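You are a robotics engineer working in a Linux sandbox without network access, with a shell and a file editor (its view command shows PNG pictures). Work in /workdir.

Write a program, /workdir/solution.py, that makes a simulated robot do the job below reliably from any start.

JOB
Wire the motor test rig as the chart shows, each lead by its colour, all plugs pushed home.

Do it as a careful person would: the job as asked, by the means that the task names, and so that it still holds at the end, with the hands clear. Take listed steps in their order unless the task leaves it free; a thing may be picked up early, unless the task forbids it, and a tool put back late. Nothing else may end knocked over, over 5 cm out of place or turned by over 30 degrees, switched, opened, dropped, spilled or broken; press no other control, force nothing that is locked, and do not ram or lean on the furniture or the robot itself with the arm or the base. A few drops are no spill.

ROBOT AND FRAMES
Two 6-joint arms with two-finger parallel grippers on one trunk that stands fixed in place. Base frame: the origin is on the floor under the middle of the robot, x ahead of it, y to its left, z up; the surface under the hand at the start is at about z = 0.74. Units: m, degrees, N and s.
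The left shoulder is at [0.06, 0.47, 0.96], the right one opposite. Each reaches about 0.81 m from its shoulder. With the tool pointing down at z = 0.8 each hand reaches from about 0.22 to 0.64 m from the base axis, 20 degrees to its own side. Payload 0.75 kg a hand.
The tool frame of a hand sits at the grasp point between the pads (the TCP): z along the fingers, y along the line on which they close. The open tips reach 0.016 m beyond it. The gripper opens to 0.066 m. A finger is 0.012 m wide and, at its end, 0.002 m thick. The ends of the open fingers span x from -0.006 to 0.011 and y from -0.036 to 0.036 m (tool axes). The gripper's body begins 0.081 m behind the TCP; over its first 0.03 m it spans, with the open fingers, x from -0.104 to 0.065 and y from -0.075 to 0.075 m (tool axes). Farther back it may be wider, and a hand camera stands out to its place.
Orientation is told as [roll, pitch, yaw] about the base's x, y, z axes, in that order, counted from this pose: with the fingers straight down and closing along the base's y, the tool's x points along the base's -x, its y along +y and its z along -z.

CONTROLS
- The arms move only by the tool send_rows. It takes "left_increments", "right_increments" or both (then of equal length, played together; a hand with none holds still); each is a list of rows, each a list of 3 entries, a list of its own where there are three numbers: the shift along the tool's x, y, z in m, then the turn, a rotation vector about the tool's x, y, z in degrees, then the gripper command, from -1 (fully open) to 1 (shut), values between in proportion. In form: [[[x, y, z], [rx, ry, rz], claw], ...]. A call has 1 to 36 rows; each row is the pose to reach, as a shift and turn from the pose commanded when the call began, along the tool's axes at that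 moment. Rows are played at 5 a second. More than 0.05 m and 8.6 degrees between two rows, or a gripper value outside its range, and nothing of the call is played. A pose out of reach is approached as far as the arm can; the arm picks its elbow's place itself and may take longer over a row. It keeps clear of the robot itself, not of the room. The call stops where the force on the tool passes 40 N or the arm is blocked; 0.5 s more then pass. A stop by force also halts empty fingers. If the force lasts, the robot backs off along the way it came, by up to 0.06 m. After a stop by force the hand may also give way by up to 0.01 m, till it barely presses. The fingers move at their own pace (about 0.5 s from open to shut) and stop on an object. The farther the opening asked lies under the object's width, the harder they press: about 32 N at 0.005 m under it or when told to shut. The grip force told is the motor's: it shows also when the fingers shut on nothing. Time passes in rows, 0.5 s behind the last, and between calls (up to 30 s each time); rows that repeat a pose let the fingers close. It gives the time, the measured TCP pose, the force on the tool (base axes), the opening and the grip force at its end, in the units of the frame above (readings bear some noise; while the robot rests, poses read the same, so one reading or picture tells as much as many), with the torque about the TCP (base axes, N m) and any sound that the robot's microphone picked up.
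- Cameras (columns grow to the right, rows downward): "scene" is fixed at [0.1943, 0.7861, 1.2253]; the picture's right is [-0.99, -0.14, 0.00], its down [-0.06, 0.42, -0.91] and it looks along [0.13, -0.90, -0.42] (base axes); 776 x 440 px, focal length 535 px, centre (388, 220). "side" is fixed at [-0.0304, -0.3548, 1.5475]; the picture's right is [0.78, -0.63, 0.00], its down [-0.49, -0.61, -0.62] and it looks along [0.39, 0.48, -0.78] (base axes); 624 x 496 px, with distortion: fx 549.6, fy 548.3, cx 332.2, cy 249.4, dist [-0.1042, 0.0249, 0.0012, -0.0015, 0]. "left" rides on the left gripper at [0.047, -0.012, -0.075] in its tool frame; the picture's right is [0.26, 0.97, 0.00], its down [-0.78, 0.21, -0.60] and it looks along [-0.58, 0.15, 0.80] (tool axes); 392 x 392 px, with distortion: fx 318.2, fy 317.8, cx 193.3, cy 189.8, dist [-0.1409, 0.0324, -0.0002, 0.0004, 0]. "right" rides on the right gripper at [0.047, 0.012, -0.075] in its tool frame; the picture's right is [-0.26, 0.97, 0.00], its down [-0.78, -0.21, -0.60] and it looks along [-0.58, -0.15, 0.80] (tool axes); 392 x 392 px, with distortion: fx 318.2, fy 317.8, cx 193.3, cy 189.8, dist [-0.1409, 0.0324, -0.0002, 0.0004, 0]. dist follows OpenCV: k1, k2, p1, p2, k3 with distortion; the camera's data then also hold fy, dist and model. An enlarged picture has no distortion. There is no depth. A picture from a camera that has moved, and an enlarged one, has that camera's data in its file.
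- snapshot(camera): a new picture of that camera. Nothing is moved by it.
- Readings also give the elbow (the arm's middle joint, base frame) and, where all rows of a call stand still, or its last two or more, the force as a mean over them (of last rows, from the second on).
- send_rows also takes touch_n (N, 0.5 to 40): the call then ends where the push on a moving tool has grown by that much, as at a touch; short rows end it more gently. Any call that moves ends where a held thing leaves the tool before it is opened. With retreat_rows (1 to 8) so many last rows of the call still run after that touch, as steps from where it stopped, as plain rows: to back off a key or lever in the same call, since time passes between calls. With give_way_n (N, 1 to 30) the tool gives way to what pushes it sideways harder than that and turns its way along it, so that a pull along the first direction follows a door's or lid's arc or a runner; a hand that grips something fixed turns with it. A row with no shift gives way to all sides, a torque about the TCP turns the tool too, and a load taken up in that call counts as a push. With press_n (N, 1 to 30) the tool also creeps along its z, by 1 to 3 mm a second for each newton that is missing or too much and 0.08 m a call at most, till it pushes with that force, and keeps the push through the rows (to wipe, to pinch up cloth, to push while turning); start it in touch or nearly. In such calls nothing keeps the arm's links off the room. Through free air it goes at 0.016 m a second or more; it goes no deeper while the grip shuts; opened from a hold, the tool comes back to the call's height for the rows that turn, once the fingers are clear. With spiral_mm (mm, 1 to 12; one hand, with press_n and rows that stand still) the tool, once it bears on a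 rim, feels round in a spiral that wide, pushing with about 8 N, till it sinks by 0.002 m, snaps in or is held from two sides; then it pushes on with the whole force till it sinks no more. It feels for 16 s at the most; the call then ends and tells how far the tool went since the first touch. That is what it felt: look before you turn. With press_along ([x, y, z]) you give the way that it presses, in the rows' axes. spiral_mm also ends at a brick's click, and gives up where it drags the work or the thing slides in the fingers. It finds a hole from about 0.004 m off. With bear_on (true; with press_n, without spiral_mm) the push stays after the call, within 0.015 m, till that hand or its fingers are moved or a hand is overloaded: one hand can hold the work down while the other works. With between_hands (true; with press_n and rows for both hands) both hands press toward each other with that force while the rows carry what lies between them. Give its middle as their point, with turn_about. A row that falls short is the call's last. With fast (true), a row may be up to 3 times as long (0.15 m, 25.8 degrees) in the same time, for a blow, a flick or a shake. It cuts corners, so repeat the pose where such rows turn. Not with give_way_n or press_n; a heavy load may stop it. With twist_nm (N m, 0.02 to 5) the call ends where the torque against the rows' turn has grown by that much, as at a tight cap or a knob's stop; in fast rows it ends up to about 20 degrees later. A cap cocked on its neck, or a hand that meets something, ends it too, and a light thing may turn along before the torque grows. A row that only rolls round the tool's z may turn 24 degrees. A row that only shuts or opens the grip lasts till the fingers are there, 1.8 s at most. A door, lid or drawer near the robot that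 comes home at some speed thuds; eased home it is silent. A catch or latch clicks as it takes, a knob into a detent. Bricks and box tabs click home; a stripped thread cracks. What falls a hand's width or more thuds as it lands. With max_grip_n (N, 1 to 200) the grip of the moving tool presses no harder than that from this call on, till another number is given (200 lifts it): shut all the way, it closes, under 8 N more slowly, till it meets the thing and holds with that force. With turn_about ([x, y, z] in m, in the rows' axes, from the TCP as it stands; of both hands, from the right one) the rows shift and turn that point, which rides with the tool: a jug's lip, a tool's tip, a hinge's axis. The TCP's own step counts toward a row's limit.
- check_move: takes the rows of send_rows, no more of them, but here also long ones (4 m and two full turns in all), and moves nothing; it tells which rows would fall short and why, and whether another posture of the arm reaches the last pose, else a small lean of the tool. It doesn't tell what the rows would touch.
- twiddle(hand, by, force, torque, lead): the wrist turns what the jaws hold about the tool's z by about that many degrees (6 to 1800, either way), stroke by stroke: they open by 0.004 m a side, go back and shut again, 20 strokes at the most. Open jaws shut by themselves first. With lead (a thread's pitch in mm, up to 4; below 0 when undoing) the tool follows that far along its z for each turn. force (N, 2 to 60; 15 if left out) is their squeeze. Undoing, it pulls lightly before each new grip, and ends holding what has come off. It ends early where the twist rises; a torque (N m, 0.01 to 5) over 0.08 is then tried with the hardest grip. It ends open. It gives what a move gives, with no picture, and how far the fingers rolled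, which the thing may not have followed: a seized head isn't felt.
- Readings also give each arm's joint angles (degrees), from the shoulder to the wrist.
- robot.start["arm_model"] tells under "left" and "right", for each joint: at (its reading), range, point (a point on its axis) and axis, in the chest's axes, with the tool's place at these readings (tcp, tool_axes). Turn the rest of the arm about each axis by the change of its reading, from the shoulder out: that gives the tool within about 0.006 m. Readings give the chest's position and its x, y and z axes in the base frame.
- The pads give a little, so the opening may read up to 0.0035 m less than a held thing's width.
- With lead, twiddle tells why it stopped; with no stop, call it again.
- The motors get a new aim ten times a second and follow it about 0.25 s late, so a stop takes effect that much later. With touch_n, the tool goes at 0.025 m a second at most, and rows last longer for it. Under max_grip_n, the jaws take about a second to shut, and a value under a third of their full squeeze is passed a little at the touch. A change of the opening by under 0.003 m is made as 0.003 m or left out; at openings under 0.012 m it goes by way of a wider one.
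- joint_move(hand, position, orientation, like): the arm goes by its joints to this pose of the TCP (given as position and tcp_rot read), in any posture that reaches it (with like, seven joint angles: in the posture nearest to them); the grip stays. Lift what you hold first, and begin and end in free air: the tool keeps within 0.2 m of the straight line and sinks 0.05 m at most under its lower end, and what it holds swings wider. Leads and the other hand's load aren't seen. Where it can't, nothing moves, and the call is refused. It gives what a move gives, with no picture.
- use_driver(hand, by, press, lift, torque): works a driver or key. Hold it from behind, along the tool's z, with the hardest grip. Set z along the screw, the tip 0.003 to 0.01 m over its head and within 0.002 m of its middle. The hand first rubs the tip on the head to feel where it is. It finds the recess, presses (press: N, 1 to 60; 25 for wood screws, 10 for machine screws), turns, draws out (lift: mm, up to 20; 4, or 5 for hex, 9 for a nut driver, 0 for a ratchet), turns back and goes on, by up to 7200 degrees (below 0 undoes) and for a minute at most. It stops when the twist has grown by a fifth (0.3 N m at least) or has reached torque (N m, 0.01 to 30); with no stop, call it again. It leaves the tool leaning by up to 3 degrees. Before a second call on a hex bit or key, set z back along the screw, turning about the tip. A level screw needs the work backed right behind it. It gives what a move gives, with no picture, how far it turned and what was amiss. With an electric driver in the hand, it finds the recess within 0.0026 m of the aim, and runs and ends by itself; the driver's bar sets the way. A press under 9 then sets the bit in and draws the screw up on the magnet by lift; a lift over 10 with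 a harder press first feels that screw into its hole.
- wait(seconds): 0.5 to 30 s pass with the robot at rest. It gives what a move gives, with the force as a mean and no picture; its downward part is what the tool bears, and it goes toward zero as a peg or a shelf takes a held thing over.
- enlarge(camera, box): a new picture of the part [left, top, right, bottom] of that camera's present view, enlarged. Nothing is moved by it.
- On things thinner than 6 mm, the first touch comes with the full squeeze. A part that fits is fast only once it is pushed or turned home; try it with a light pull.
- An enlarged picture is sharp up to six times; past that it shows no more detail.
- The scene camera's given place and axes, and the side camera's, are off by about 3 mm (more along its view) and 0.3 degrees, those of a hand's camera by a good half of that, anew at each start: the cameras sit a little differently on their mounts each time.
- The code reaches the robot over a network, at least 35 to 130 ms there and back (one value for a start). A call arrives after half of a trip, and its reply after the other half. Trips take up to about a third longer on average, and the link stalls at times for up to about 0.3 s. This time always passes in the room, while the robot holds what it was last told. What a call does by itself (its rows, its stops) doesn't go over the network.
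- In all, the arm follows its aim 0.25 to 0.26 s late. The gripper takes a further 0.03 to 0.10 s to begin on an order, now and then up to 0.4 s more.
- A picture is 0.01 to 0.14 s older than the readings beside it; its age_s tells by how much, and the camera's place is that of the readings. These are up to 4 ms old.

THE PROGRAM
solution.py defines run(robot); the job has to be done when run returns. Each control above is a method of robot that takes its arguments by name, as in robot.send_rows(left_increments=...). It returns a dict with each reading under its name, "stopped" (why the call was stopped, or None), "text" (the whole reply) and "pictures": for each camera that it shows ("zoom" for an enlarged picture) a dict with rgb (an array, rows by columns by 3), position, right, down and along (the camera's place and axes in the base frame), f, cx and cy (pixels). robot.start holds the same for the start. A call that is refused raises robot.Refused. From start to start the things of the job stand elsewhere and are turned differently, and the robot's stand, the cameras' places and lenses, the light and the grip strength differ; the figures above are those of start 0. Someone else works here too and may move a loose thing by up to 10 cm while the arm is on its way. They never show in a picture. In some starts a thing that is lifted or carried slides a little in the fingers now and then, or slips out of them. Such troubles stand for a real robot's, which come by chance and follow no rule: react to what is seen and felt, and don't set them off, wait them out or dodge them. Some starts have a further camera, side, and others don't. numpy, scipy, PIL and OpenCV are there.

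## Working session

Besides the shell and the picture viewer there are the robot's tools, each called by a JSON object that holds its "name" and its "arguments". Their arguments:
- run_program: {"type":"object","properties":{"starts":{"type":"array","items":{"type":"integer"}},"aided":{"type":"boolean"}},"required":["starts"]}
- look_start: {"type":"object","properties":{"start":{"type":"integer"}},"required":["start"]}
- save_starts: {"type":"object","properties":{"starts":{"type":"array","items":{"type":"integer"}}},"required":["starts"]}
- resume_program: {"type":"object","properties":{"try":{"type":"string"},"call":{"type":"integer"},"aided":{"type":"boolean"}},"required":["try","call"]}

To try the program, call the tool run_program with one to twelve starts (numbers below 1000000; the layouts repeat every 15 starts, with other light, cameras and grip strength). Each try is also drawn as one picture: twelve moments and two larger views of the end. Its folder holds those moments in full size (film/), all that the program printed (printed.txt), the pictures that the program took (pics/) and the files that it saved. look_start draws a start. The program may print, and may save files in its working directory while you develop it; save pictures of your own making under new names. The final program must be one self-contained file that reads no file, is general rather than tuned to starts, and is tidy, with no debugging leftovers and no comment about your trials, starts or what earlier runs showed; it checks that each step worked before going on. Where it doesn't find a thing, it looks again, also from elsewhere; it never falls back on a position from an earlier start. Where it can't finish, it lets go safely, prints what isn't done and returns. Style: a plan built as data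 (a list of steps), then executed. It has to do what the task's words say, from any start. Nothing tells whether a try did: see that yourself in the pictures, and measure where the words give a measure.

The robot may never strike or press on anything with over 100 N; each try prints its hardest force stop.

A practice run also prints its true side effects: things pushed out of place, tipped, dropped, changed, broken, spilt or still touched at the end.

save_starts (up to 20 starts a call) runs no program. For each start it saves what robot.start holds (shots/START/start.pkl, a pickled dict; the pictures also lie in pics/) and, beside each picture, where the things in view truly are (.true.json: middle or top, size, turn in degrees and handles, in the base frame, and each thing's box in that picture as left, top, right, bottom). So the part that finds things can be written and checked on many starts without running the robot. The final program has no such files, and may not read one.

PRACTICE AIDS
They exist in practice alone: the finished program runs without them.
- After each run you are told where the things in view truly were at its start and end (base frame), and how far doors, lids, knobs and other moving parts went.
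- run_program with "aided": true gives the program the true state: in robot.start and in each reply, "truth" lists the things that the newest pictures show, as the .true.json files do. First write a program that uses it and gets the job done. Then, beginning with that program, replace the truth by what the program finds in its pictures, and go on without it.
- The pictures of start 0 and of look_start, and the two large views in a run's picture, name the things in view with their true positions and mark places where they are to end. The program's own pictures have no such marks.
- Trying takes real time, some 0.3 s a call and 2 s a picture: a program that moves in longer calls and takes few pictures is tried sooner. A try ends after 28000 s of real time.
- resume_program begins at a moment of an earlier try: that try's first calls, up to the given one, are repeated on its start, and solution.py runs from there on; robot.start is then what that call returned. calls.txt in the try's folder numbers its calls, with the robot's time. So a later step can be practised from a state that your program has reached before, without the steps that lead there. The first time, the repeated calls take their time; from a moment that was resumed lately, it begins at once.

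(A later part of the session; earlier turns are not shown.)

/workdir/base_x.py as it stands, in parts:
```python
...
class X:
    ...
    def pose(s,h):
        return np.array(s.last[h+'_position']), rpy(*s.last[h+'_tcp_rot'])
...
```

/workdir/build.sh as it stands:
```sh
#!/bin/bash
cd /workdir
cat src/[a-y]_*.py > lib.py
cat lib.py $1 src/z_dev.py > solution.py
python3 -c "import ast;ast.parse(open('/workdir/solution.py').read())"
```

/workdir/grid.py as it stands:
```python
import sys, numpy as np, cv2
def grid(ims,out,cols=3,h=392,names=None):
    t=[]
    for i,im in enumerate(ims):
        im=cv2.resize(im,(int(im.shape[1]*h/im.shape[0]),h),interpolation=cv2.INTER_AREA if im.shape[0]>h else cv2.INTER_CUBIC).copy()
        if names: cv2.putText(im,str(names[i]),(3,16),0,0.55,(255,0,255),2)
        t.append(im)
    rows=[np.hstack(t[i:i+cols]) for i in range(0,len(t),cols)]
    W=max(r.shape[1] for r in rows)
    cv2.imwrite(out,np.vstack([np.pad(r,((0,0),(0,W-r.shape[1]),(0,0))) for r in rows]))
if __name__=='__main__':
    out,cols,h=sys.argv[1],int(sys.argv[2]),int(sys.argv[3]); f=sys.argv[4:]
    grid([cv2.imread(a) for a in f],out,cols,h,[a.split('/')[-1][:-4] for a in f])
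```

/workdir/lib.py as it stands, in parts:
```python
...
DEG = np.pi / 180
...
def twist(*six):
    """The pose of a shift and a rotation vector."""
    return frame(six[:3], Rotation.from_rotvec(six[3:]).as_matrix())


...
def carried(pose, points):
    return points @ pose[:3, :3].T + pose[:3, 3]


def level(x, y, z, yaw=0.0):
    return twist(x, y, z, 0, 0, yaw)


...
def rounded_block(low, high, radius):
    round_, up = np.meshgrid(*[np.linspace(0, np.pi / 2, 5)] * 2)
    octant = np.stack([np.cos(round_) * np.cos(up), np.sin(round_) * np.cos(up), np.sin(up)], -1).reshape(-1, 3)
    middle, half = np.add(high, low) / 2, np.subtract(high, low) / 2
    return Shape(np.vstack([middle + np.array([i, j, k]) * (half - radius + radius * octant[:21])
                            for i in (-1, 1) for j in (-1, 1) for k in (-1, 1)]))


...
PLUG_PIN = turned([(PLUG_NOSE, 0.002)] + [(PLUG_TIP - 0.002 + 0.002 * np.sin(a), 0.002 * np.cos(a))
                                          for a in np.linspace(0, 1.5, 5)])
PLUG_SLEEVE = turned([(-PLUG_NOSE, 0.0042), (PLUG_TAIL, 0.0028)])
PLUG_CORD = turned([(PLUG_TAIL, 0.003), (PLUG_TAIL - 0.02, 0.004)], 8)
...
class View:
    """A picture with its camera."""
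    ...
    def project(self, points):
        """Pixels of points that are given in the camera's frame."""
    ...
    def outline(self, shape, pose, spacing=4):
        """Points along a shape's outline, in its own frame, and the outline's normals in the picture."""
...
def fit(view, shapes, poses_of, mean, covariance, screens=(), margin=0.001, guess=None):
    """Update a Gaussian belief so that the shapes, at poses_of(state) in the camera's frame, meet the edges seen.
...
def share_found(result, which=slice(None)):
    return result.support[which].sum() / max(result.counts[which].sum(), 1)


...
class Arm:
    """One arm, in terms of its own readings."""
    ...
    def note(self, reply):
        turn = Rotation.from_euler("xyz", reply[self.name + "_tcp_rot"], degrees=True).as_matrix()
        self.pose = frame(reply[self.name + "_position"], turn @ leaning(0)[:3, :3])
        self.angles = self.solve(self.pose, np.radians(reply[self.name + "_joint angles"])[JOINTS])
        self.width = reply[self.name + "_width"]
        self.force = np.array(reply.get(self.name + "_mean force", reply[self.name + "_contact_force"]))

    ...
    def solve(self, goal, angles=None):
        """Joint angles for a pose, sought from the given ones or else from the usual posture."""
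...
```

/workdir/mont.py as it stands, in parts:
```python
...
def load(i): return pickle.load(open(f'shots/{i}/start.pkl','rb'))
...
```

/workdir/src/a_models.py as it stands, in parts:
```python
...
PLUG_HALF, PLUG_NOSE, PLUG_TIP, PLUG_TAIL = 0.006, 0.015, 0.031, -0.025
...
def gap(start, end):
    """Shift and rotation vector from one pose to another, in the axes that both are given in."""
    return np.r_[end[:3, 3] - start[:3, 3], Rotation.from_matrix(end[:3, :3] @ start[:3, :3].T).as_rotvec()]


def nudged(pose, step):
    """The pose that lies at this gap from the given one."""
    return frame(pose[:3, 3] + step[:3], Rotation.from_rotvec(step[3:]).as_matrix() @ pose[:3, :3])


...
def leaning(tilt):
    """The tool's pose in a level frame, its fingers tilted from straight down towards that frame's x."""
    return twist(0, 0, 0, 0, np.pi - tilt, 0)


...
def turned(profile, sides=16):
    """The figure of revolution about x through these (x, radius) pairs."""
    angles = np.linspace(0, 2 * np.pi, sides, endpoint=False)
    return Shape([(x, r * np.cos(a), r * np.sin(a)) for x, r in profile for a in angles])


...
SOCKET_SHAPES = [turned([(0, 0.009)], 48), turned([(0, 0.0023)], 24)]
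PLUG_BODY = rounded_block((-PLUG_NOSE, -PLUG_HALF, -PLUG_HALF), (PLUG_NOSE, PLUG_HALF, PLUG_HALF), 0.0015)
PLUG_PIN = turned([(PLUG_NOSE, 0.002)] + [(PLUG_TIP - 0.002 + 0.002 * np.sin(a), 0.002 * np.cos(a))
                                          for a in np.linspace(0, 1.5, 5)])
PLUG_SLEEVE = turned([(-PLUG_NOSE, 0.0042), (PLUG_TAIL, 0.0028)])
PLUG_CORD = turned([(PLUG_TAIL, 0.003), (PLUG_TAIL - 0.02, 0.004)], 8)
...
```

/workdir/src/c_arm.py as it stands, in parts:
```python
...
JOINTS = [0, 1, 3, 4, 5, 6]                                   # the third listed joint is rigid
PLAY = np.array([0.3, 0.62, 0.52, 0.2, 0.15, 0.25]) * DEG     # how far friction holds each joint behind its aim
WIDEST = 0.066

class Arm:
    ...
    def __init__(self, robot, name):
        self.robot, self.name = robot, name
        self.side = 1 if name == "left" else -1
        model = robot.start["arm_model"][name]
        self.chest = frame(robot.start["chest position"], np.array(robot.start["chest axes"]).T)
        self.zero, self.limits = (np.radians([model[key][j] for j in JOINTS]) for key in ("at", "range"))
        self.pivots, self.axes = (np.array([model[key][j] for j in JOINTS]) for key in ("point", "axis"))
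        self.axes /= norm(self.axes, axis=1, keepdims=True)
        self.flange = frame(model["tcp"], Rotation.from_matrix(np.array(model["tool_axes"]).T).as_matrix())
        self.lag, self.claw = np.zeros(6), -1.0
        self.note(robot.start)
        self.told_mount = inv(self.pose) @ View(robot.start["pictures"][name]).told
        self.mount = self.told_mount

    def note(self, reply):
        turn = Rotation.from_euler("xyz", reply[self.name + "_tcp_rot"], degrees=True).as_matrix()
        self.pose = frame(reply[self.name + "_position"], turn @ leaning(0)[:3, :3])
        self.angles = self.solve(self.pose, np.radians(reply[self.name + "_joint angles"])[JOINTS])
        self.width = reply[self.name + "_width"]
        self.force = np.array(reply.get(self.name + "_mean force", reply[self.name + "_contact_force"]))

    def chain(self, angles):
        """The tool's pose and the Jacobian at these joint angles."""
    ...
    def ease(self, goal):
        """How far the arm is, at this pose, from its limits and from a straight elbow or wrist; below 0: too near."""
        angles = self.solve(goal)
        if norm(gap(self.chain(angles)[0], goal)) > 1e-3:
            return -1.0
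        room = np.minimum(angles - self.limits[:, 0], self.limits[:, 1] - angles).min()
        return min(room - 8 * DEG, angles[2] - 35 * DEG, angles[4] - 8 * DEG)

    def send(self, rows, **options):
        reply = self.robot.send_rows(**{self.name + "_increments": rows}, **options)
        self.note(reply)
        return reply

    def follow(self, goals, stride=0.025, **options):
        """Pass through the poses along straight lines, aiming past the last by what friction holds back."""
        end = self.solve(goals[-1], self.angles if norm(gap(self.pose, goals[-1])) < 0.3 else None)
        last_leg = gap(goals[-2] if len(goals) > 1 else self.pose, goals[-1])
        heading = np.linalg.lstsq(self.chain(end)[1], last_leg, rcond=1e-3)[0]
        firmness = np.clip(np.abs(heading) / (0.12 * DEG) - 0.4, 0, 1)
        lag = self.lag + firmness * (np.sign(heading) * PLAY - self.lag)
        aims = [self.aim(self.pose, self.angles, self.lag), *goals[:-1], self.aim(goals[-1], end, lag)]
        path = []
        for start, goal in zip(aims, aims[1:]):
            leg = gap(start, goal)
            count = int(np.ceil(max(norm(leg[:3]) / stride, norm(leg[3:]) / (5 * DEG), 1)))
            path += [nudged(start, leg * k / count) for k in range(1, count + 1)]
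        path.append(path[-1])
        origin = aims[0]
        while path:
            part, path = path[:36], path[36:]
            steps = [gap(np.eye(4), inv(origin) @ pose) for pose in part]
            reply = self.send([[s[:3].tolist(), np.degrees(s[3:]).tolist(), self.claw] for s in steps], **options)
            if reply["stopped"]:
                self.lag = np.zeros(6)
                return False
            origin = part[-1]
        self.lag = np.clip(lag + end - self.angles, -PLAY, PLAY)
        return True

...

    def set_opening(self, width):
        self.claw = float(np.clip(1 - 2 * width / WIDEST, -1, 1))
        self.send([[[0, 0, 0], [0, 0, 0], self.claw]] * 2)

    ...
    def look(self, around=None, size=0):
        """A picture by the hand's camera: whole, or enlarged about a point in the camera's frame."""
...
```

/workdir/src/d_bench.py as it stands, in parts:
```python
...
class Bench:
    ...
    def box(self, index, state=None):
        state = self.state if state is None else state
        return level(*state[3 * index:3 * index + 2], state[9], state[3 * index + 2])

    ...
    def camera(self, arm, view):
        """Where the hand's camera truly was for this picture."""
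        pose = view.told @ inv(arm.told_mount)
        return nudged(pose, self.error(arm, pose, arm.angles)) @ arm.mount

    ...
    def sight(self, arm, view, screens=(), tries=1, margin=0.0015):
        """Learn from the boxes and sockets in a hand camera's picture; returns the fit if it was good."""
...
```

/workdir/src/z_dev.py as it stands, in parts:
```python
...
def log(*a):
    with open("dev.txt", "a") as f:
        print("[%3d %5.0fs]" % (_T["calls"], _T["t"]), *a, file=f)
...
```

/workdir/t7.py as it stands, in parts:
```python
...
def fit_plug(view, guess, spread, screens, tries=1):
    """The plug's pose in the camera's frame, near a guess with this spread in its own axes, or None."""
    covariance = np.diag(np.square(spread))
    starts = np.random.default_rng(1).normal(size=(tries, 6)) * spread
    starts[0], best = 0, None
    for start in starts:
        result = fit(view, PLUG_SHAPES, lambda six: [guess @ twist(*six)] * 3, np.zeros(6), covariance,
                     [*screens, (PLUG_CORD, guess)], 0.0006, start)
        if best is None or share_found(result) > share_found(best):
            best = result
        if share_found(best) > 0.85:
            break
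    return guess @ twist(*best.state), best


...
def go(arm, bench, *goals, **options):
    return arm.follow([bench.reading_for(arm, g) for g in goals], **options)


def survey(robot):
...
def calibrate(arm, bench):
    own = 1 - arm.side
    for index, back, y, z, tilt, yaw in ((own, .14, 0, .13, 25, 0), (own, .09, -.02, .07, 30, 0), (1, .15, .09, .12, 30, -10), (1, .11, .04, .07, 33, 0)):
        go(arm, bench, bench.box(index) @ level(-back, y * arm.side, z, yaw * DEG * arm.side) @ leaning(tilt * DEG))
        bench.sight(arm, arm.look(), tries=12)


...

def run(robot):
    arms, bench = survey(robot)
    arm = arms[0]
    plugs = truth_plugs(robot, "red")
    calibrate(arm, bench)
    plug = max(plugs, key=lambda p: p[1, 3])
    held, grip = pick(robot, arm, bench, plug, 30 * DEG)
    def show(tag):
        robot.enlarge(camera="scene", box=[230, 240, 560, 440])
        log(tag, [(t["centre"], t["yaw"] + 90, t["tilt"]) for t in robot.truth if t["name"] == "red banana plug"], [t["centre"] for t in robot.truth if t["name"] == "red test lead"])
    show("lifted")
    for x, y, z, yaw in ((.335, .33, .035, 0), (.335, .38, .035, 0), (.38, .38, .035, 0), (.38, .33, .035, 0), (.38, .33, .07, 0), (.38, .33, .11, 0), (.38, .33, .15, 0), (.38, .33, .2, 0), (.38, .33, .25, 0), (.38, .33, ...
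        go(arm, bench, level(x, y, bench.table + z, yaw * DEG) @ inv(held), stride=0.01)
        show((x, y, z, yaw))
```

View /workdir/v/a.png

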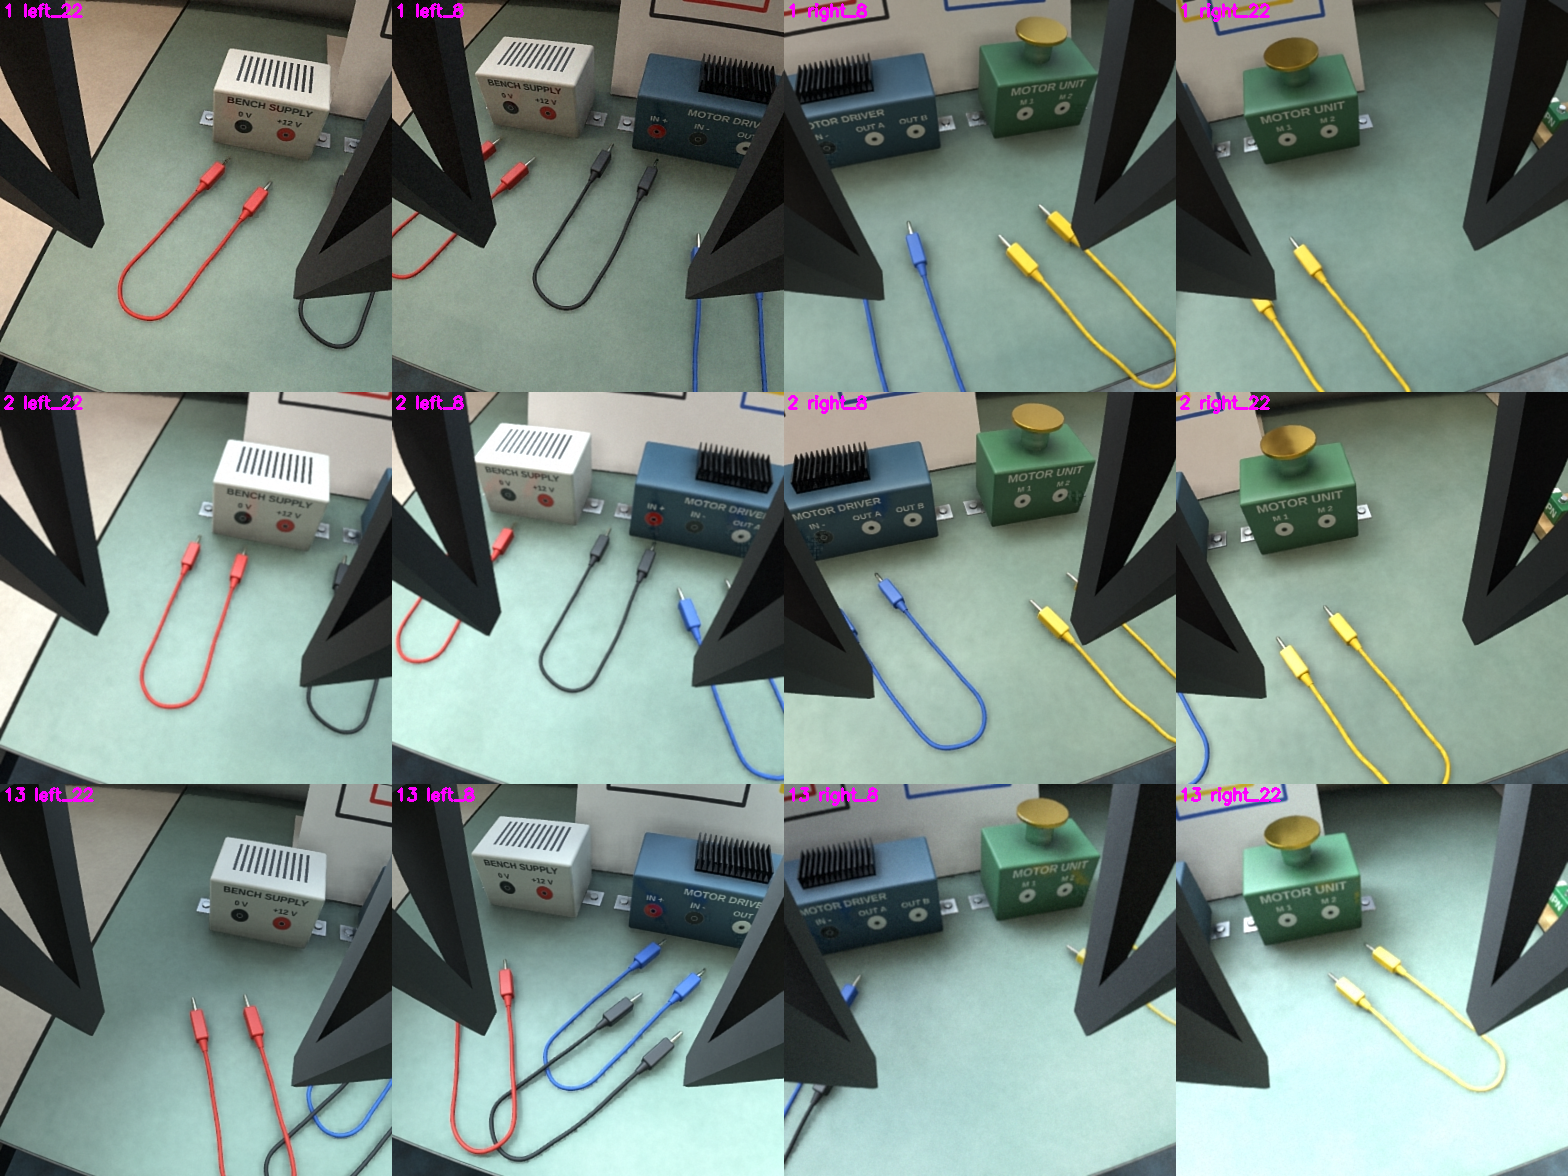

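```bash
cd /workdir && cat > an4.py <<'EOF'
from lib import *
import pickle,sys
np.set_printoptions(precision=2,suppress=True,linewidth=190)
for run in sys.argv[1:]:
  d=pickle.load(open(run+'/log.pkl','rb'))
  class R: start=d['start']
  for name in ('left','right'):
    arm=Arm(R,name); cmd=arm.pose.copy(); D=[]
    for i,(n,k,o) in enumerate(d['log']):
        if n=='send_rows' and name+'_increments' in k:
            rows=k[name+'_increments']; P=[cmd@twist(*r[0],*np.radians(r[1])) for r in rows]; 
            q0=arm.angles; arm.note(o); qc=arm.solve(P[-1],arm.angles)
            prev=arm.solve(P[max(0,len(P)-5)] if len(P)>4 else cmd,arm.angles); cmd=P[-1]
            if o['stopped']: cmd=arm.pose; continue
            if norm(o[name+'_contact_force'])>5: continue
            D.append(np.degrees(np.r_[qc-arm.angles,qc-prev,arm.angles-q0]))
    if len(D)<5: continue
    D=np.array(D); out=[]
    for j in range(6):
        ok=(np.abs(D[:,12+j])>0.3)&(np.abs(D[:,6+j])>0.3)
        a,b=D[ok&(D[:,6+j]>0),j],D[ok&(D[:,6+j]<0),j]
        out.append('%5.2f(%.2f) %5.2f(%.2f)'%(np.median(a) if len(a) else 9,a.std() if len(a) else 9,np.median(b) if len(b) else 9,b.std() if len(b) else 9))
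    print(run[5:],name[0],' | '.join(out))
EOF
python3 an4.py runs/006* runs/007* runs/010* runs/011* runs/005* runs/004* 2>&1 | tail -24
```

```text
006_start1 l  0.43(0.11) -0.18(0.11) |  0.29(0.10) -0.53(0.31) |  0.49(0.20) -0.29(0.17) |  0.51(0.08) -0.24(0.52) |  0.09(0.28)  0.01(0.14) |  0.52(0.57) -0.21(0.20)
006_start1 r  0.22(0.18) -0.18(0.45) |  0.58(0.05)  0.04(0.91) | -0.53(0.39) -0.64(0.75) |  0.42(0.55) -0.26(0.59) |  0.23(0.58) -0.04(0.11) | -0.09(0.31)  0.05(0.65)
006_start13 l  0.13(0.21) -0.31(0.23) |  0.73(0.13) -0.34(0.40) | -0.11(0.35) -0.58(0.18) |  0.35(0.08) -0.04(0.23) |  0.29(0.39) -0.12(0.25) |  0.15(0.20) -0.42(0.42)
006_start13 r  0.18(0.06) -0.28(0.34) |  0.49(0.20) -0.50(0.30) |  0.39(0.10) -0.46(0.29) |  0.24(0.28) -0.03(0.47) |  0.06(0.34)  0.08(0.20) | -0.22(0.06)  0.03(0.43)
006_start2 l  0.19(0.17) -0.17(0.19) |  0.45(0.24) -0.10(0.52) |  0.11(0.28) -0.40(0.25) |  0.23(0.05) -0.11(0.40) |  0.12(0.22) -0.07(0.07) |  0.47(0.51) -0.15(0.30)
006_start2 r  0.33(0.15) -0.16(0.35) |  0.39(0.08) -0.30(0.38) | -0.07(0.18) -0.30(0.28) |  0.26(0.02) -0.29(0.13) |  0.04(0.35)  0.21(0.12) |  0.67(0.07) -0.34(0.37)
007_start0 l  0.37(0.03) -0.26(0.21) |  0.57(0.10) -0.65(0.52) |  0.41(0.25) -0.33(0.17) |  0.18(0.32) -0.23(0.53) |  0.06(0.25) -0.02(0.12) |  0.45(0.50) -0.22(0.32)
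010_start0 l  0.33(0.03) -0.16(0.23) |  0.55(0.13) -0.64(0.54) |  0.41(0.14) -0.21(0.18) | -0.15(0.43) -0.33(0.50) |  0.02(0.11) -0.09(0.12) |  0.60(0.57)  0.03(0.45)
011_start0 l  0.31(0.15) -0.27(0.29) |  0.54(0.11) -0.39(0.30) |  0.50(0.14) -0.37(0.22) | -0.34(0.46) -0.61(0.83) |  0.27(0.16) -0.02(0.27) |  0.65(0.79) -0.02(0.40)
Traceback (most recent call last):
  File "/workdir/an4.py", line 9, in <module>
    for i,(n,k,o) in enumerate(d['log']):
          ^^^^^^^
ValueError: too many values to unpack (expected 3)
```

```bash
cd /workdir && cat > an5.py <<'EOF'
from lib import *
import lib,json,pickle
from grid import grid
np.set_printoptions(precision=2,suppress=True,linewidth=170)
def pic(path):
    js=json.load(open(path+'.json')); js['rgb']=cv2.imread(path+'.png')[...,::-1].copy(); return js
def draw(v,shapes,poses,z=3):
    im=cv2.resize(v.rgb[...,::-1],None,fx=z,fy=z,interpolation=cv2.INTER_CUBIC); U=[]
    for s,p in zip(shapes,poses):
        pts,_=v.outline(s,p,3); u=v.project(carried(p,pts))*z+(z-1)/2; U.append(u)
        for a in u: cv2.circle(im,tuple(np.round(a).astype(int)),1,(0,255,0),-1)
    U=np.vstack(U); c=(U.min(0)+U.max(0))/2; h=np.ptp(U,axis=0).max()/2+25
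    return cv2.getRectSubPix(im,(int(2*h),int(2*h)),tuple(c))
ims=[]
cases=[('runs/008_start0/pics/066_zoom',level(.437,.2215,.773)),('runs/008_start0/pics/069_zoom',level(.440,.223,.773)),('runs/008_start0/pics/069_zoom',level(.425,.1945,.746,9*DEG)),
 ('runs/010_start0/pics/023_zoom',level(.334,.282,.746,-5*DEG))]
for path,P in cases:
    v=View(pic(path)); g=inv(v.told)@P
    far=g[2,3]>.4
    sd=np.array([.004,.004,.004,.04,.04,.04]) if far else np.array([.008,.008,.008,.06,.06,.06])
    for rad in (0.001,0.0015,0.002,0.0025,0.003):
        S=[rounded_block((-.015,-.006,-.006),(.015,.006,.006),rad),PLUG_PIN,PLUG_SLEEVE]
        best=max((fit(v,S,lambda x:[g@twist(*x)]*3,np.zeros(6),np.diag(sd**2),[(PLUG_CORD,g)],.0005,st) for st in np.random.default_rng(0).normal(size=(8,6))*sd*.7),key=share_found)
        p=g@twist(*best.state); print(path[-8:],rad,best.support,best.counts,'dist %.1f'%(norm(p[:3,3])*1e3))
        if rad==0.0015: ims.append(draw(v,S,[p]*3))
grid(ims,'v/a.png',2,750)
EOF
python3 an5.py
```

```text
066_zoom 0.001 [88. 21. 41.] [106  34  48] dist 226.7
066_zoom 0.0015 [98. 20. 30.] [103  32  48] dist 227.3
066_zoom 0.002 [93. 20. 29.] [101  32  48] dist 225.7
066_zoom 0.0025 [99. 23. 22.] [103  37  49] dist 221.7
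066_zoom 0.003 [83. 20. 31.] [98 34 49] dist 223.0
069_zoom 0.001 [32. 15. 15.] [71 24 23] dist 1075.6
069_zoom 0.0015 [52. 11. 23.] [70 24 24] dist 1076.2
069_zoom 0.002 [68. 10. 23.] [68 24 24] dist 1075.6
069_zoom 0.0025 [66. 13. 21.] [67 25 23] dist 1073.2
069_zoom 0.003 [44. 17. 15.] [65 26 23] dist 1073.7
069_zoom 0.001 [37. 11. 21.] [70 22 22] dist 1074.2
069_zoom 0.0015 [55. 13. 23.] [68 22 23] dist 1074.7
069_zoom 0.002 [64. 16. 23.] [67 23 23] dist 1073.3
069_zoom 0.0025 [63. 16. 23.] [66 24 23] dist 1071.6
069_zoom 0.003 [47. 17. 16.] [64 24 22] dist 1073.1
023_zoom 0.001 [60. 14. 24.] [70 14 26] dist 127.8
023_zoom 0.0015 [62. 14. 24.] [69 14 27] dist 126.1
023_zoom 0.002 [64. 14. 24.] [69 14 27] dist 124.7
023_zoom 0.0025 [63. 13. 20.] [67 13 27] dist 124.0
023_zoom 0.003 [61. 13. 22.] [66 13 27] dist 122.4
```

View /workdir/v/a.png

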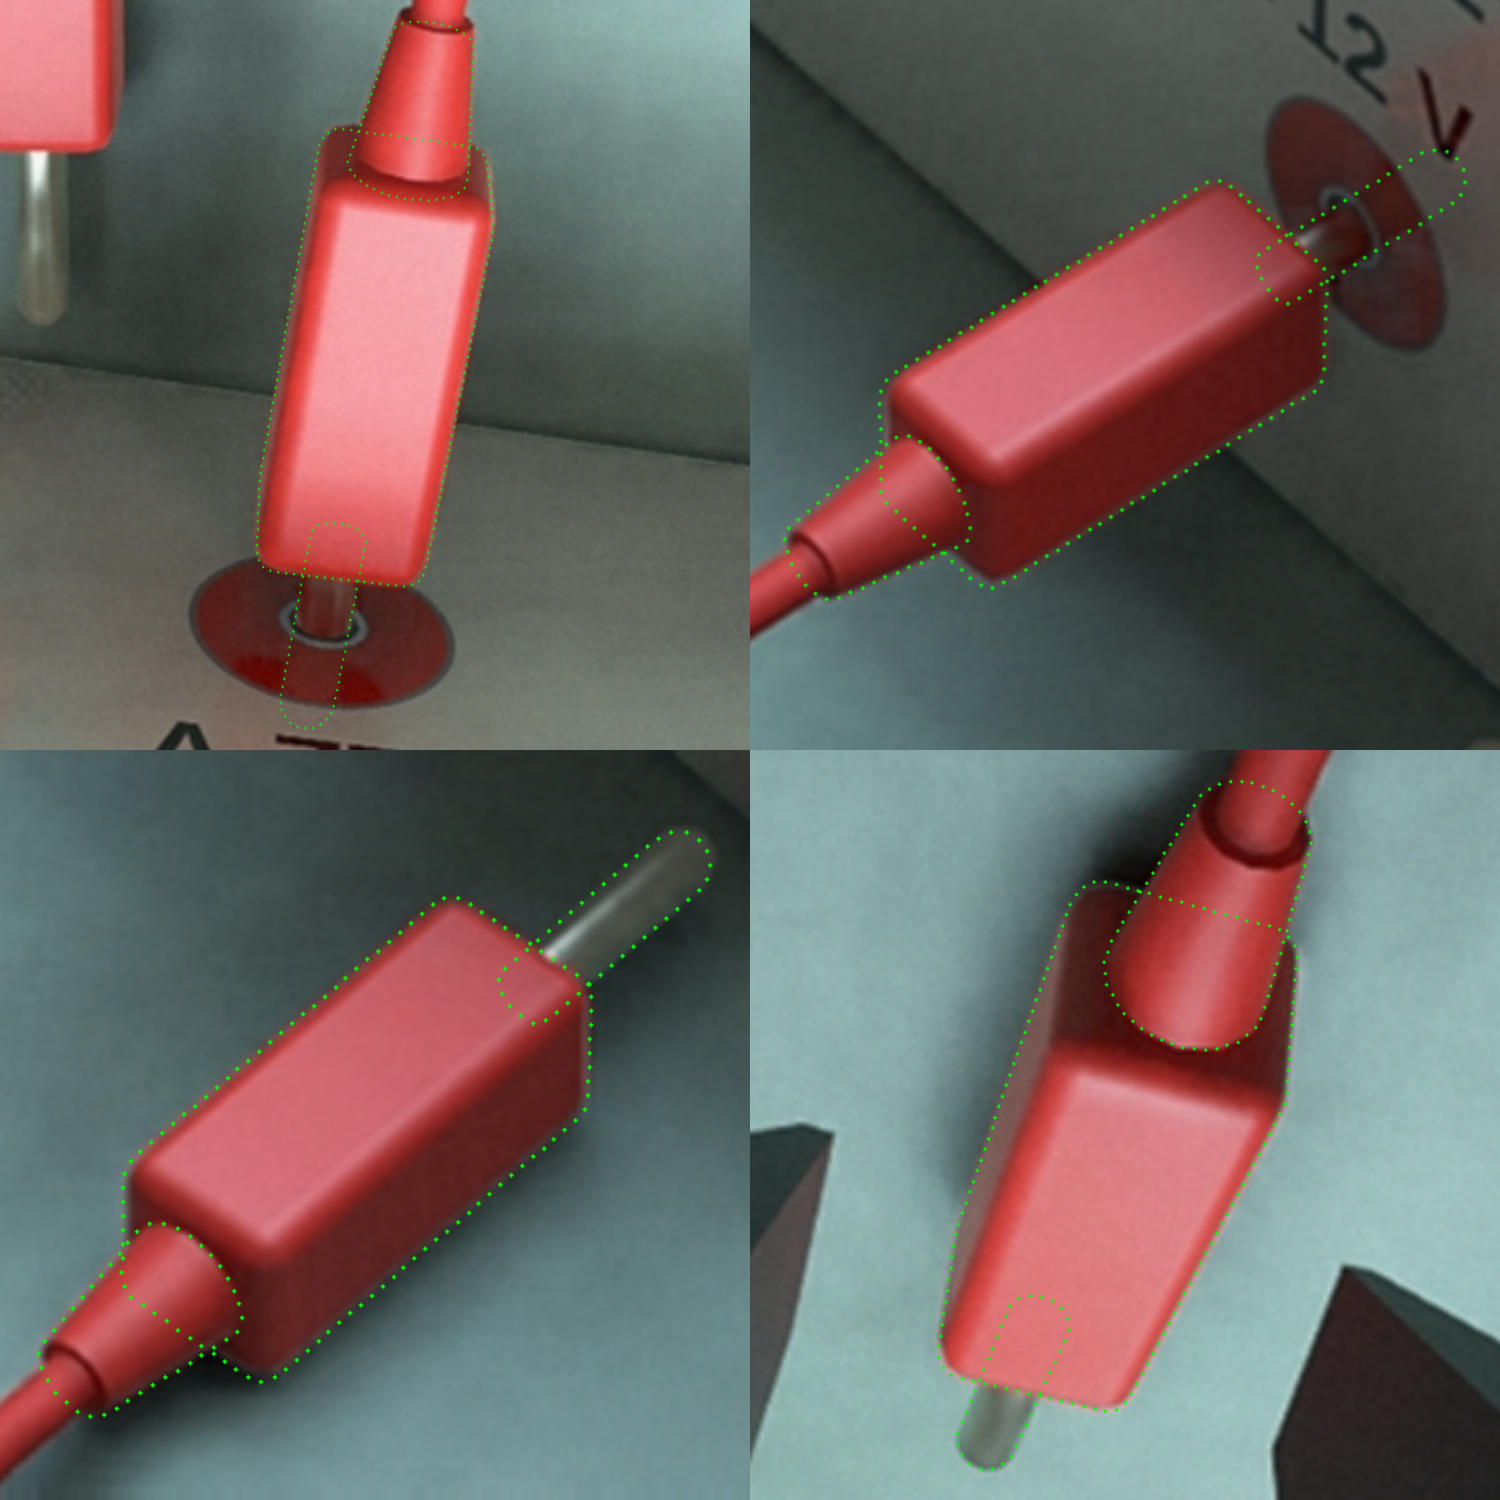

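```bash
cd /workdir && python3 - <<'EOF'
s=open('src/a_models.py').read()
s=s.replace("(PLUG_NOSE, PLUG_HALF, PLUG_HALF), 0.0015)","(PLUG_NOSE, PLUG_HALF, PLUG_HALF), 0.002)")
s=s.replace("turned([(-PLUG_NOSE, 0.0042), (PLUG_TAIL, 0.0028)])","turned([(-PLUG_NOSE, 0.0041), (PLUG_TAIL, 0.0026)])")
open('src/a_models.py','w').write(s)

s=open('src/c_arm.py').read()
s=s.replace("""PLAY = np.array([0.3, 0.62, 0.52, 0.2, 0.15, 0.25]) * DEG     # how far friction holds each joint behind its aim
""","""PLAY = np.array([0.28, 0.52, 0.38, 0.2, 0.1, 0.25]) * DEG     # how far friction holds each joint behind its aim
STIFFNESS = np.array([83, 290, 228, 55, 105, 21])             # N m per radian that a joint is held off its aim
""")
i=s.index("    def follow("); j=s.index("    def set_opening")
s=s[:i]+'''    def follow(self, goals, stride=0.025, push=None):
        """Pass through the poses along straight lines, aiming past the last by what friction holds back.

        With push, a force and a torque at the tool, the aim is such that the arm exerts it at the last pose.
        Tells whether the move ran to its end.
        """
        end = self.solve(goals[-1], self.angles if norm(gap(self.pose, goals[-1])) < 0.3 else None)
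        jacobian = self.chain(end)[1]
        heading = np.linalg.lstsq(jacobian, gap(goals[-2] if len(goals) > 1 else self.pose, goals[-1]), rcond=1e-3)[0]
        firmness = np.clip(np.abs(heading) / (0.12 * DEG) - 0.4, 0, 1)
        lag = (1 - firmness) * np.clip(self.lag, -PLAY, PLAY) + firmness * np.sign(heading) * PLAY
        if push is not None:
            lag = 0.8 * PLAY * np.tanh(np.linalg.lstsq(jacobian, np.r_[push[:3], 0, 0, 0], rcond=1e-3)[0]
                                       / (0.4 * norm(push[:3]))) + jacobian.T @ push / STIFFNESS
        aims = [self.chain(self.angles + self.lag)[0], *goals[:-1], self.chain(end + lag)[0]]
        path = []
        for start, goal in zip(aims, aims[1:]):
            leg = gap(start, goal)
            count = int(np.ceil(max(norm(leg[:3]) / stride, norm(leg[3:]) / (5 * DEG), 1)))
            path += [nudged(start, leg * k / count) for k in range(1, count + 1)]
        path += path[-1:] * int(np.clip(1 + abs(heading[3]) / (3 * DEG), 1, 5))      # the wrist is slow to settle
        origin = aims[0]
        while path:
            part, path = path[:36], path[36:]
            steps = [gap(np.eye(4), inv(origin) @ pose) for pose in part]
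            if self.send([[s[:3].tolist(), np.degrees(s[3:]).tolist(), self.claw] for s in steps])["stopped"]:
                self.lag = np.zeros(6)
                return False
            origin = part[-1]
        self.lag = lag + end - self.angles
        if push is None:
            self.lag = np.clip(self.lag, -PLAY, PLAY)
        return True

'''+s[j:]
s=s.replace('''    def send(self, rows, **options):
        reply = self.robot.send_rows(**{self.name + "_increments": rows}, **options)
        self.note(reply)
''','''    def send(self, rows):
        reply = self.robot.send_rows(**{self.name + "_increments": rows})
        self.note(reply)
        self.snapped |= "snap" in reply["text"]
''')
s=s.replace("self.lag, self.claw = np.zeros(6), -1.0","self.lag, self.claw, self.snapped = np.zeros(6), -1.0, False")
s=s.replace('''np.array(reply.get(self.name + "_mean force", reply[self.name + "_contact_force"]))''','''np.array(reply[self.name + "_contact_force"])''')
open('src/c_arm.py','w').write(s)

s=open('src/d_bench.py').read()
s=s.replace("if share_found(best) > 0.85:","if share_found(best) > 0.78:")
open('src/d_bench.py','w').write(s)

s=open('t6.py').read()
i=s.index('def run(robot)')
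s=s[:i]+'''def run(robot):
    arms, bench = survey(robot)
    data = []
    for arm in arms:
        calibrate(arm, bench)
        for y in (.04, .15, .27):
            go(arm, bench, bench.box(1) @ level(-.17, y * arm.side, 0.17) @ leaning(-10 * DEG))
            v = arm.look()
            ok = bench.sight(arm, v)
            log(arm.name, y, ok is not None, "ease %.0f" % (arm.ease(arm.pose) / DEG))
            data.append(dict(rgb=v.rgb, camera=bench.camera(arm, v), mount=arm.mount, name=arm.name, truth=robot.truth))
        arm.follow([level(0.24, 0.38 * arm.side, 0.97) @ leaning(5 * DEG)])
    pickle.dump((data, bench.state), open("scan.pkl", "wb"))
'''
open('t7.py','w').write(s)
EOF
./build.sh t7.py
```

```text
(no output)
```

{"name": "run_program", "arguments": {"starts": [3,5,6,8,10,11], "aided": true}}

```text
start 3: the program ran to its end; ended at 50 s after 36 calls; force stops 0; side effects: none; picture: runs/012_start3/film.png
truly, at the start (base frame, m): black test lead middle [0.333, 0.071, 0.743]; black banana plug middle [0.424, 0.11, 0.746], turned -82.0 degrees; black banana plug middle [0.431, 0.059, 0.746], turned -82.0 degrees; red test lead middle [0.269, 0.16, 0.743]; red banana plug middle [0.34, 0.229, 0.746], turned -61.0 degrees; red banana plug middle [0.365, 0.184, 0.746], turned -61.0 degrees; yellow test lead middle [0.334, -0.19, 0.743]; yellow banana plug middle [0.43, -0.166, 0.746], turned -92.0 degrees; yellow banana plug middle [0.428, -0.218, 0.746], turned -92.0 degrees; blue test lead middle [0.257, -0.05, 0.743]; blue banana plug middle [0.356, -0.049, 0.746], turned -104.0 degrees; blue banana plug middle [0.343, -0.099, 0.746], turned -104.0 degrees; wiring chart middle [0.655, -0.072, 0.873], turned -92.0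 degrees; blue resistor block middle [0.362, -0.498, 0.765], turned -90.0 degrees; transistor block middle [0.432, -0.498, 0.766], turned -90.0 degrees
truly, at the end (base frame, m): black test lead middle [0.333, 0.071, 0.743]; black banana plug middle [0.424, 0.11, 0.746], turned -82.0 degrees; black banana plug middle [0.431, 0.059, 0.746], turned -82.0 degrees; red test lead middle [0.269, 0.16, 0.743]; red banana plug middle [0.34, 0.229, 0.746], turned -61.0 degrees; red banana plug middle [0.365, 0.184, 0.746], turned -61.0 degrees; yellow test lead middle [0.334, -0.19, 0.743]; yellow banana plug middle [0.43, -0.166, 0.746], turned -92.0 degrees; yellow banana plug middle [0.428, -0.218, 0.746], turned -92.0 degrees; blue test lead middle [0.257, -0.05, 0.743]; blue banana plug middle [0.356, -0.049, 0.746], turned -104.0 degrees; blue banana plug middle [0.343, -0.099, 0.746], turned -104.0 degrees; blue resistor block middle [0.362, -0.498, 0.765], turned -90.0 degrees; capacitor block middle [0.362, -0.55, 0.766], turned -90.0 degrees; transistor block middle [0.432, -0.498, 0.766], turned -90.0 degrees; block holder middle [0.397, -0.55, 0.748], turned -90.0 degrees

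start 5: the program ran to its end; ended at 48 s after 36 calls; force stops 0; side effects: none; picture: runs/012_start5/film.png
truly, at the start (base frame, m): black test lead middle [0.276, 0.104, 0.743]; black banana plug middle [0.342, 0.176, 0.746], turned -57.0 degrees; black banana plug middle [0.37, 0.133, 0.746], turned -57.0 degrees; red test lead middle [0.296, 0.279, 0.743]; red banana plug middle [0.374, 0.34, 0.746], turned -67.0 degrees; red banana plug middle [0.394, 0.292, 0.746], turned -67.0 degrees; yellow test lead middle [0.276, -0.077, 0.743]; yellow banana plug middle [0.357, -0.02, 0.746], turned -70.0 degrees; yellow banana plug middle [0.375, -0.069, 0.746], turned -70.0 degrees; blue test lead middle [0.335, 0.0, 0.745]; blue banana plug middle [0.423, 0.045, 0.746], turned -83.0 degrees; blue banana plug middle [0.43, -0.006, 0.746], turned -83.0 degrees; blue resistor block middle [0.362, -0.348, 0.765], turned -90.0 degrees; wiring chart middle [0.651, 0.084, 0.873], turned -84.0 degrees; transistor block middle [0.432, -0.348, 0.766], turned -90.0 degrees
truly, at the end (base frame, m): black test lead middle [0.276, 0.104, 0.743]; black banana plug middle [0.342, 0.176, 0.746], turned -57.0 degrees; black banana plug middle [0.37, 0.133, 0.746], turned -57.0 degrees; red test lead middle [0.296, 0.279, 0.743]; red banana plug middle [0.374, 0.34, 0.746], turned -67.0 degrees; red banana plug middle [0.394, 0.292, 0.746], turned -67.0 degrees; yellow test lead middle [0.276, -0.077, 0.743]; yellow banana plug middle [0.357, -0.02, 0.746], turned -70.0 degrees; yellow banana plug middle [0.375, -0.069, 0.746], turned -70.0 degrees; blue test lead middle [0.335, 0.0, 0.745]; blue banana plug middle [0.423, 0.045, 0.746], turned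 -83.0 degrees; blue banana plug middle [0.43, -0.006, 0.746], turned -83.0 degrees; capacitor block middle [0.362, -0.4, 0.766], turned -90.0 degrees; blue resistor block middle [0.362, -0.348, 0.765], turned -90.0 degrees; lamp block middle [0.362, -0.452, 0.768], turned -90.0 degrees; block holder middle [0.397, -0.4, 0.748], turned -90.0 degrees

start 6: the program ran to its end; ended at 49 s after 36 calls; force stops 0; side effects: none; picture: runs/012_start6/film.png
truly, at the start (base frame, m): black test lead middle [0.309, 0.064, 0.743]; black banana plug middle [0.393, 0.115, 0.746], turned -74.0 degrees; black banana plug middle [0.408, 0.065, 0.746], turned -74.0 degrees; red test lead middle [0.255, 0.175, 0.743]; red banana plug middle [0.345, 0.214, 0.746], turned -82.0 degrees; red banana plug middle [0.353, 0.162, 0.746], turned -82.0 degrees; yellow test lead middle [0.246, -0.106, 0.743]; yellow banana plug middle [0.343, -0.126, 0.746], turned -117.0 degrees; yellow banana plug middle [0.32, -0.172, 0.746], turned -117.0 degrees; blue test lead middle [0.311, -0.069, 0.744]; blue banana plug middle [0.387, -0.006, 0.746], turned -66.0 degrees; blue banana plug middle [0.408, -0.053, 0.746], turned -66.0 degrees; wiring chart middle [0.653, 0.001, 0.873], turned -92.0 degrees; blue resistor block middle [0.362, -0.448, 0.765], turned -90.0 degrees
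truly, at the end (base frame, m): black test lead middle [0.309, 0.064, 0.743]; red test lead middle [0.255, 0.175, 0.743]; red banana plug middle [0.345, 0.214, 0.746], turned -82.0 degrees; red banana plug middle [0.353, 0.162, 0.746], turned -82.0 degrees; yellow test lead middle [0.246, -0.106, 0.743]; yellow banana plug middle [0.343, -0.126, 0.746], turned -117.0 degrees; yellow banana plug middle [0.32, -0.172, 0.746], turned -117.0 degrees; blue test lead middle [0.311, -0.069, 0.744]; blue banana plug middle [0.387, -0.006, 0.746], turned -66.0 degrees; blue resistor block middle [0.362, -0.448, 0.765], turned -90.0 degrees; capacitor block middle [0.362, -0.5, 0.766], turned -90.0 degrees; transistor block middle [0.432, -0.448, 0.766], turned -90.0 degrees; lamp block middle [0.362, -0.552, 0.768], turned -90.0 degrees; block holder middle [0.397, -0.5, 0.748], turned -90.0 degrees; purple resistor block middle [0.432, -0.5, 0.765], turned -90.0 degrees; yellow resistor block middle [0.432, -0.552, 0.765], turned -90.0 degrees

start 8: the program ran to its end; ended at 50 s after 36 calls; force stops 0; side effects: none; picture: runs/012_start8/film.png
truly, at the start (base frame, m): black test lead middle [0.311, 0.049, 0.743]; black banana plug middle [0.385, 0.114, 0.746], turned -64.0 degrees; black banana plug middle [0.408, 0.068, 0.746], turned -64.0 degrees; red test lead middle [0.314, 0.158, 0.743]; red banana plug middle [0.397, 0.212, 0.746], turned -72.0 degrees; red banana plug middle [0.413, 0.163, 0.746], turned -72.0 degrees; yellow test lead middle [0.284, -0.211, 0.743]; yellow banana plug middle [0.383, -0.217, 0.746], turned -109.0 degrees; yellow banana plug middle [0.366, -0.266, 0.746], turned -109.0 degrees; blue test lead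 middle [0.327, -0.044, 0.743]; blue banana plug middle [0.414, 0.003, 0.746], turned -77.0 degrees; blue banana plug middle [0.425, -0.047, 0.746], turned -77.0 degrees
truly, at the end (base frame, m): black test lead middle [0.311, 0.049, 0.743]; black banana plug middle [0.385, 0.114, 0.746], turned -64.0 degrees; black banana plug middle [0.408, 0.068, 0.746], turned -64.0 degrees; red test lead middle [0.314, 0.158, 0.743]; red banana plug middle [0.397, 0.212, 0.746], turned -72.0 degrees; red banana plug middle [0.413, 0.163, 0.746], turned -72.0 degrees; yellow test lead middle [0.284, -0.211, 0.743]; yellow banana plug middle [0.383, -0.217, 0.746], turned -109.0 degrees; yellow banana plug middle [0.366, -0.266, 0.746], turned -109.0 degrees; blue test lead middle [0.327, -0.044, 0.743]; blue banana plug middle [0.414, 0.003, 0.746], turned -77.0 degrees; blue banana plug middle [0.425, -0.047, 0.746], turned -77.0 degrees; blue resistor block middle [0.362, -0.498, 0.765], turned -90.0 degrees; capacitor block middle [0.362, -0.55, 0.766], turned -90.0 degrees; transistor block middle [0.432, -0.498, 0.766], turned -90.0 degrees; block holder middle [0.397, -0.55, 0.748], turned -90.0 degrees

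start 10: the program ran to its end; ended at 54 s after 36 calls; force stops 0; side effects: none; picture: runs/012_start10/film.png
truly, at the start (base frame, m): black test lead middle [0.363, -0.048, 0.743]; black banana plug middle [0.422, 0.03, 0.746], turned -52.0 degrees; black banana plug middle [0.454, -0.011, 0.746], turned -52.0 degrees; red test lead middle [0.311, 0.178, 0.743]; red banana plug middle [0.41, 0.175, 0.746], turned -108.0 degrees; red banana plug middle [0.394, 0.125, 0.746], turned -108.0 degrees; yellow test lead middle [0.387, -0.222, 0.744]; yellow banana plug middle [0.485, -0.241, 0.746], turned -114.0 degrees; yellow banana plug middle [0.464, -0.281, 0.746], turned -114.0 degrees; blue test lead middle [0.381, -0.193, 0.745]; blue banana plug middle [0.435, -0.119, 0.746], turned -61.0 degrees; blue banana plug middle [0.486, -0.164, 0.746], turned -62.0 degrees
truly, at the end (base frame, m): black test lead middle [0.363, -0.048, 0.743]; black banana plug middle [0.422, 0.03, 0.746], turned -52.0 degrees; black banana plug middle [0.454, -0.011, 0.746], turned -52.0 degrees; red test lead middle [0.311, 0.178, 0.743]; red banana plug middle [0.41, 0.175, 0.746], turned -108.0 degrees; red banana plug middle [0.394, 0.125, 0.746], turned -108.0 degrees; yellow test lead middle [0.387, -0.222, 0.744]; yellow banana plug middle [0.485, -0.241, 0.746], turned -114.0 degrees; yellow banana plug middle [0.464, -0.281, 0.746], turned -114.0 degrees; blue test lead middle [0.381, -0.193, 0.745]; blue banana plug middle [0.435, -0.119, 0.746], turned -61.0 degrees; blue banana plug middle [0.486, -0.164, 0.746], turned -62.0 degrees; blue resistor block middle [0.412, -0.498, 0.765], turned -90.0 degrees; capacitor block middle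 [0.412, -0.55, 0.766], turned -90.0 degrees; transistor block middle [0.482, -0.498, 0.766], turned -90.0 degrees; lamp block middle [0.412, -0.602, 0.768], turned -90.0 degrees

start 11: the program ran to its end; ended at 50 s after 36 calls; force stops 0; side effects: none; picture: runs/012_start11/film.png
truly, at the start (base frame, m): black test lead middle [0.27, 0.046, 0.744]; black banana plug middle [0.373, 0.061, 0.746], turned -92.0 degrees; black banana plug middle [0.355, 0.006, 0.746], turned -96.0 degrees; red test lead middle [0.306, 0.198, 0.743]; red banana plug middle [0.403, 0.218, 0.746], turned -94.0 degrees; red banana plug middle [0.4, 0.166, 0.746], turned -94.0 degrees; yellow test lead middle [0.327, -0.269, 0.743]; yellow banana plug middle [0.419, -0.231, 0.746], turned -83.0 degrees; yellow banana plug middle [0.425, -0.283, 0.746], turned -83.0 degrees; blue test lead middle [0.301, -0.019, 0.743]; blue banana plug middle [0.397, -0.038, 0.746], turned -117.0 degrees; blue banana plug middle [0.375, -0.086, 0.746], turned -118.0 degrees; wiring chart middle [0.66, -0.03, 0.873], turned -91.0 degrees; blue resistor block middle [0.362, -0.548, 0.765], turned -90.0 degrees; transistor block middle [0.432, -0.548, 0.766], turned -90.0 degrees; capacitor block middle [0.362, -0.6, 0.766], turned -90.0 degrees
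truly, at the end (base frame, m): black test lead middle [0.27, 0.046, 0.744]; black banana plug middle [0.373, 0.061, 0.746], turned -92.0 degrees; black banana plug middle [0.355, 0.006, 0.746], turned -96.0 degrees; red test lead middle [0.306, 0.198, 0.743]; red banana plug middle [0.403, 0.218, 0.746], turned -94.0 degrees; red banana plug middle [0.4, 0.166, 0.746], turned -94.0 degrees; yellow test lead middle [0.327, -0.269, 0.743]; yellow banana plug middle [0.419, -0.231, 0.746], turned -83.0 degrees; yellow banana plug middle [0.425, -0.283, 0.746], turned -83.0 degrees; blue test lead middle [0.301, -0.019, 0.743]; blue banana plug middle [0.397, -0.038, 0.746], turned -117.0 degrees; blue banana plug middle [0.375, -0.086, 0.746], turned -118.0 degrees; blue resistor block middle [0.362, -0.548, 0.765], turned -90.0 degrees; capacitor block middle [0.362, -0.6, 0.766], turned -90.0 degrees; transistor block middle [0.432, -0.548, 0.766], turned -90.0 degrees; block holder middle [0.397, -0.6, 0.748], turned -90.0 degrees
```

```bash
cd /workdir; for r in runs/012_*; do echo $r $(grep -E "ease|Trace|STOP" $r/dev.txt | cut -c14- | tr '\n' ';'); grep "_box" $r/dev.txt | awk '{print $(NF-2)}' | tr '\n' ' '; echo; done
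```

```text
runs/012_start10 left 0.04 True ease 22;left 0.15 True ease 40;left 0.27 True ease 50;right 0.04 True ease 23;right 0.15 True ease 40;right 0.27 True ease 48;
0.49 0.36 0.64 0.47 0.24 0.39 0.36 0.43 0.35 0.41 0.50 0.40 0.80 0.95 0.81 0.92 0.91 0.77 0.93 0.95 0.92 0.90 0.93 0.92 0.89 
runs/012_start11 left 0.04 True ease 10;left 0.15 True ease 35;left 0.27 True ease 48;right 0.04 True ease 36;right 0.15 True ease 46;right 0.27 True ease 47;
0.91 0.96 0.92 0.89 0.94 0.91 0.92 0.96 0.96 0.96 0.91 0.94 0.93 0.87 
runs/012_start3 left 0.04 True ease 25;left 0.15 True ease 43;left 0.27 True ease 51;right 0.04 True ease 31;right 0.15 True ease 47;right 0.27 True ease 51;
0.88 0.94 0.89 0.86 0.88 0.85 0.89 0.95 0.94 0.93 0.90 0.96 0.91 0.90 
runs/012_start5 left 0.04 True ease 48;left 0.15 True ease 50;left 0.27 True ease 40;right 0.04 True ease -22;right 0.15 True ease 22;right 0.27 True ease 43;
0.49 0.39 0.97 0.96 0.90 0.90 0.93 0.96 0.95 0.98 0.97 0.96 0.90 0.93 0.92 0.89 
runs/012_start6 left 0.04 True ease 34;left 0.15 True ease 47;left 0.27 True ease 49;right 0.04 True ease 18;right 0.15 True ease 38;right 0.27 True ease 48;
0.48 0.45 0.34 0.38 0.35 0.94 0.74 0.76 0.77 0.87 0.94 0.84 0.93 0.89 0.92 0.96 0.95 0.94 0.90 0.90 0.90 0.87 
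runs/012_start8 left 0.04 True ease 25;left 0.15 True ease 42;left 0.27 True ease 47;right 0.04 True ease 29;right 0.15 True ease 46;right 0.27 True ease 50;
0.86 0.82 0.91 0.88 0.95 0.91 0.91 0.97 0.95 0.97 0.91 0.96 0.92 0.86 
```

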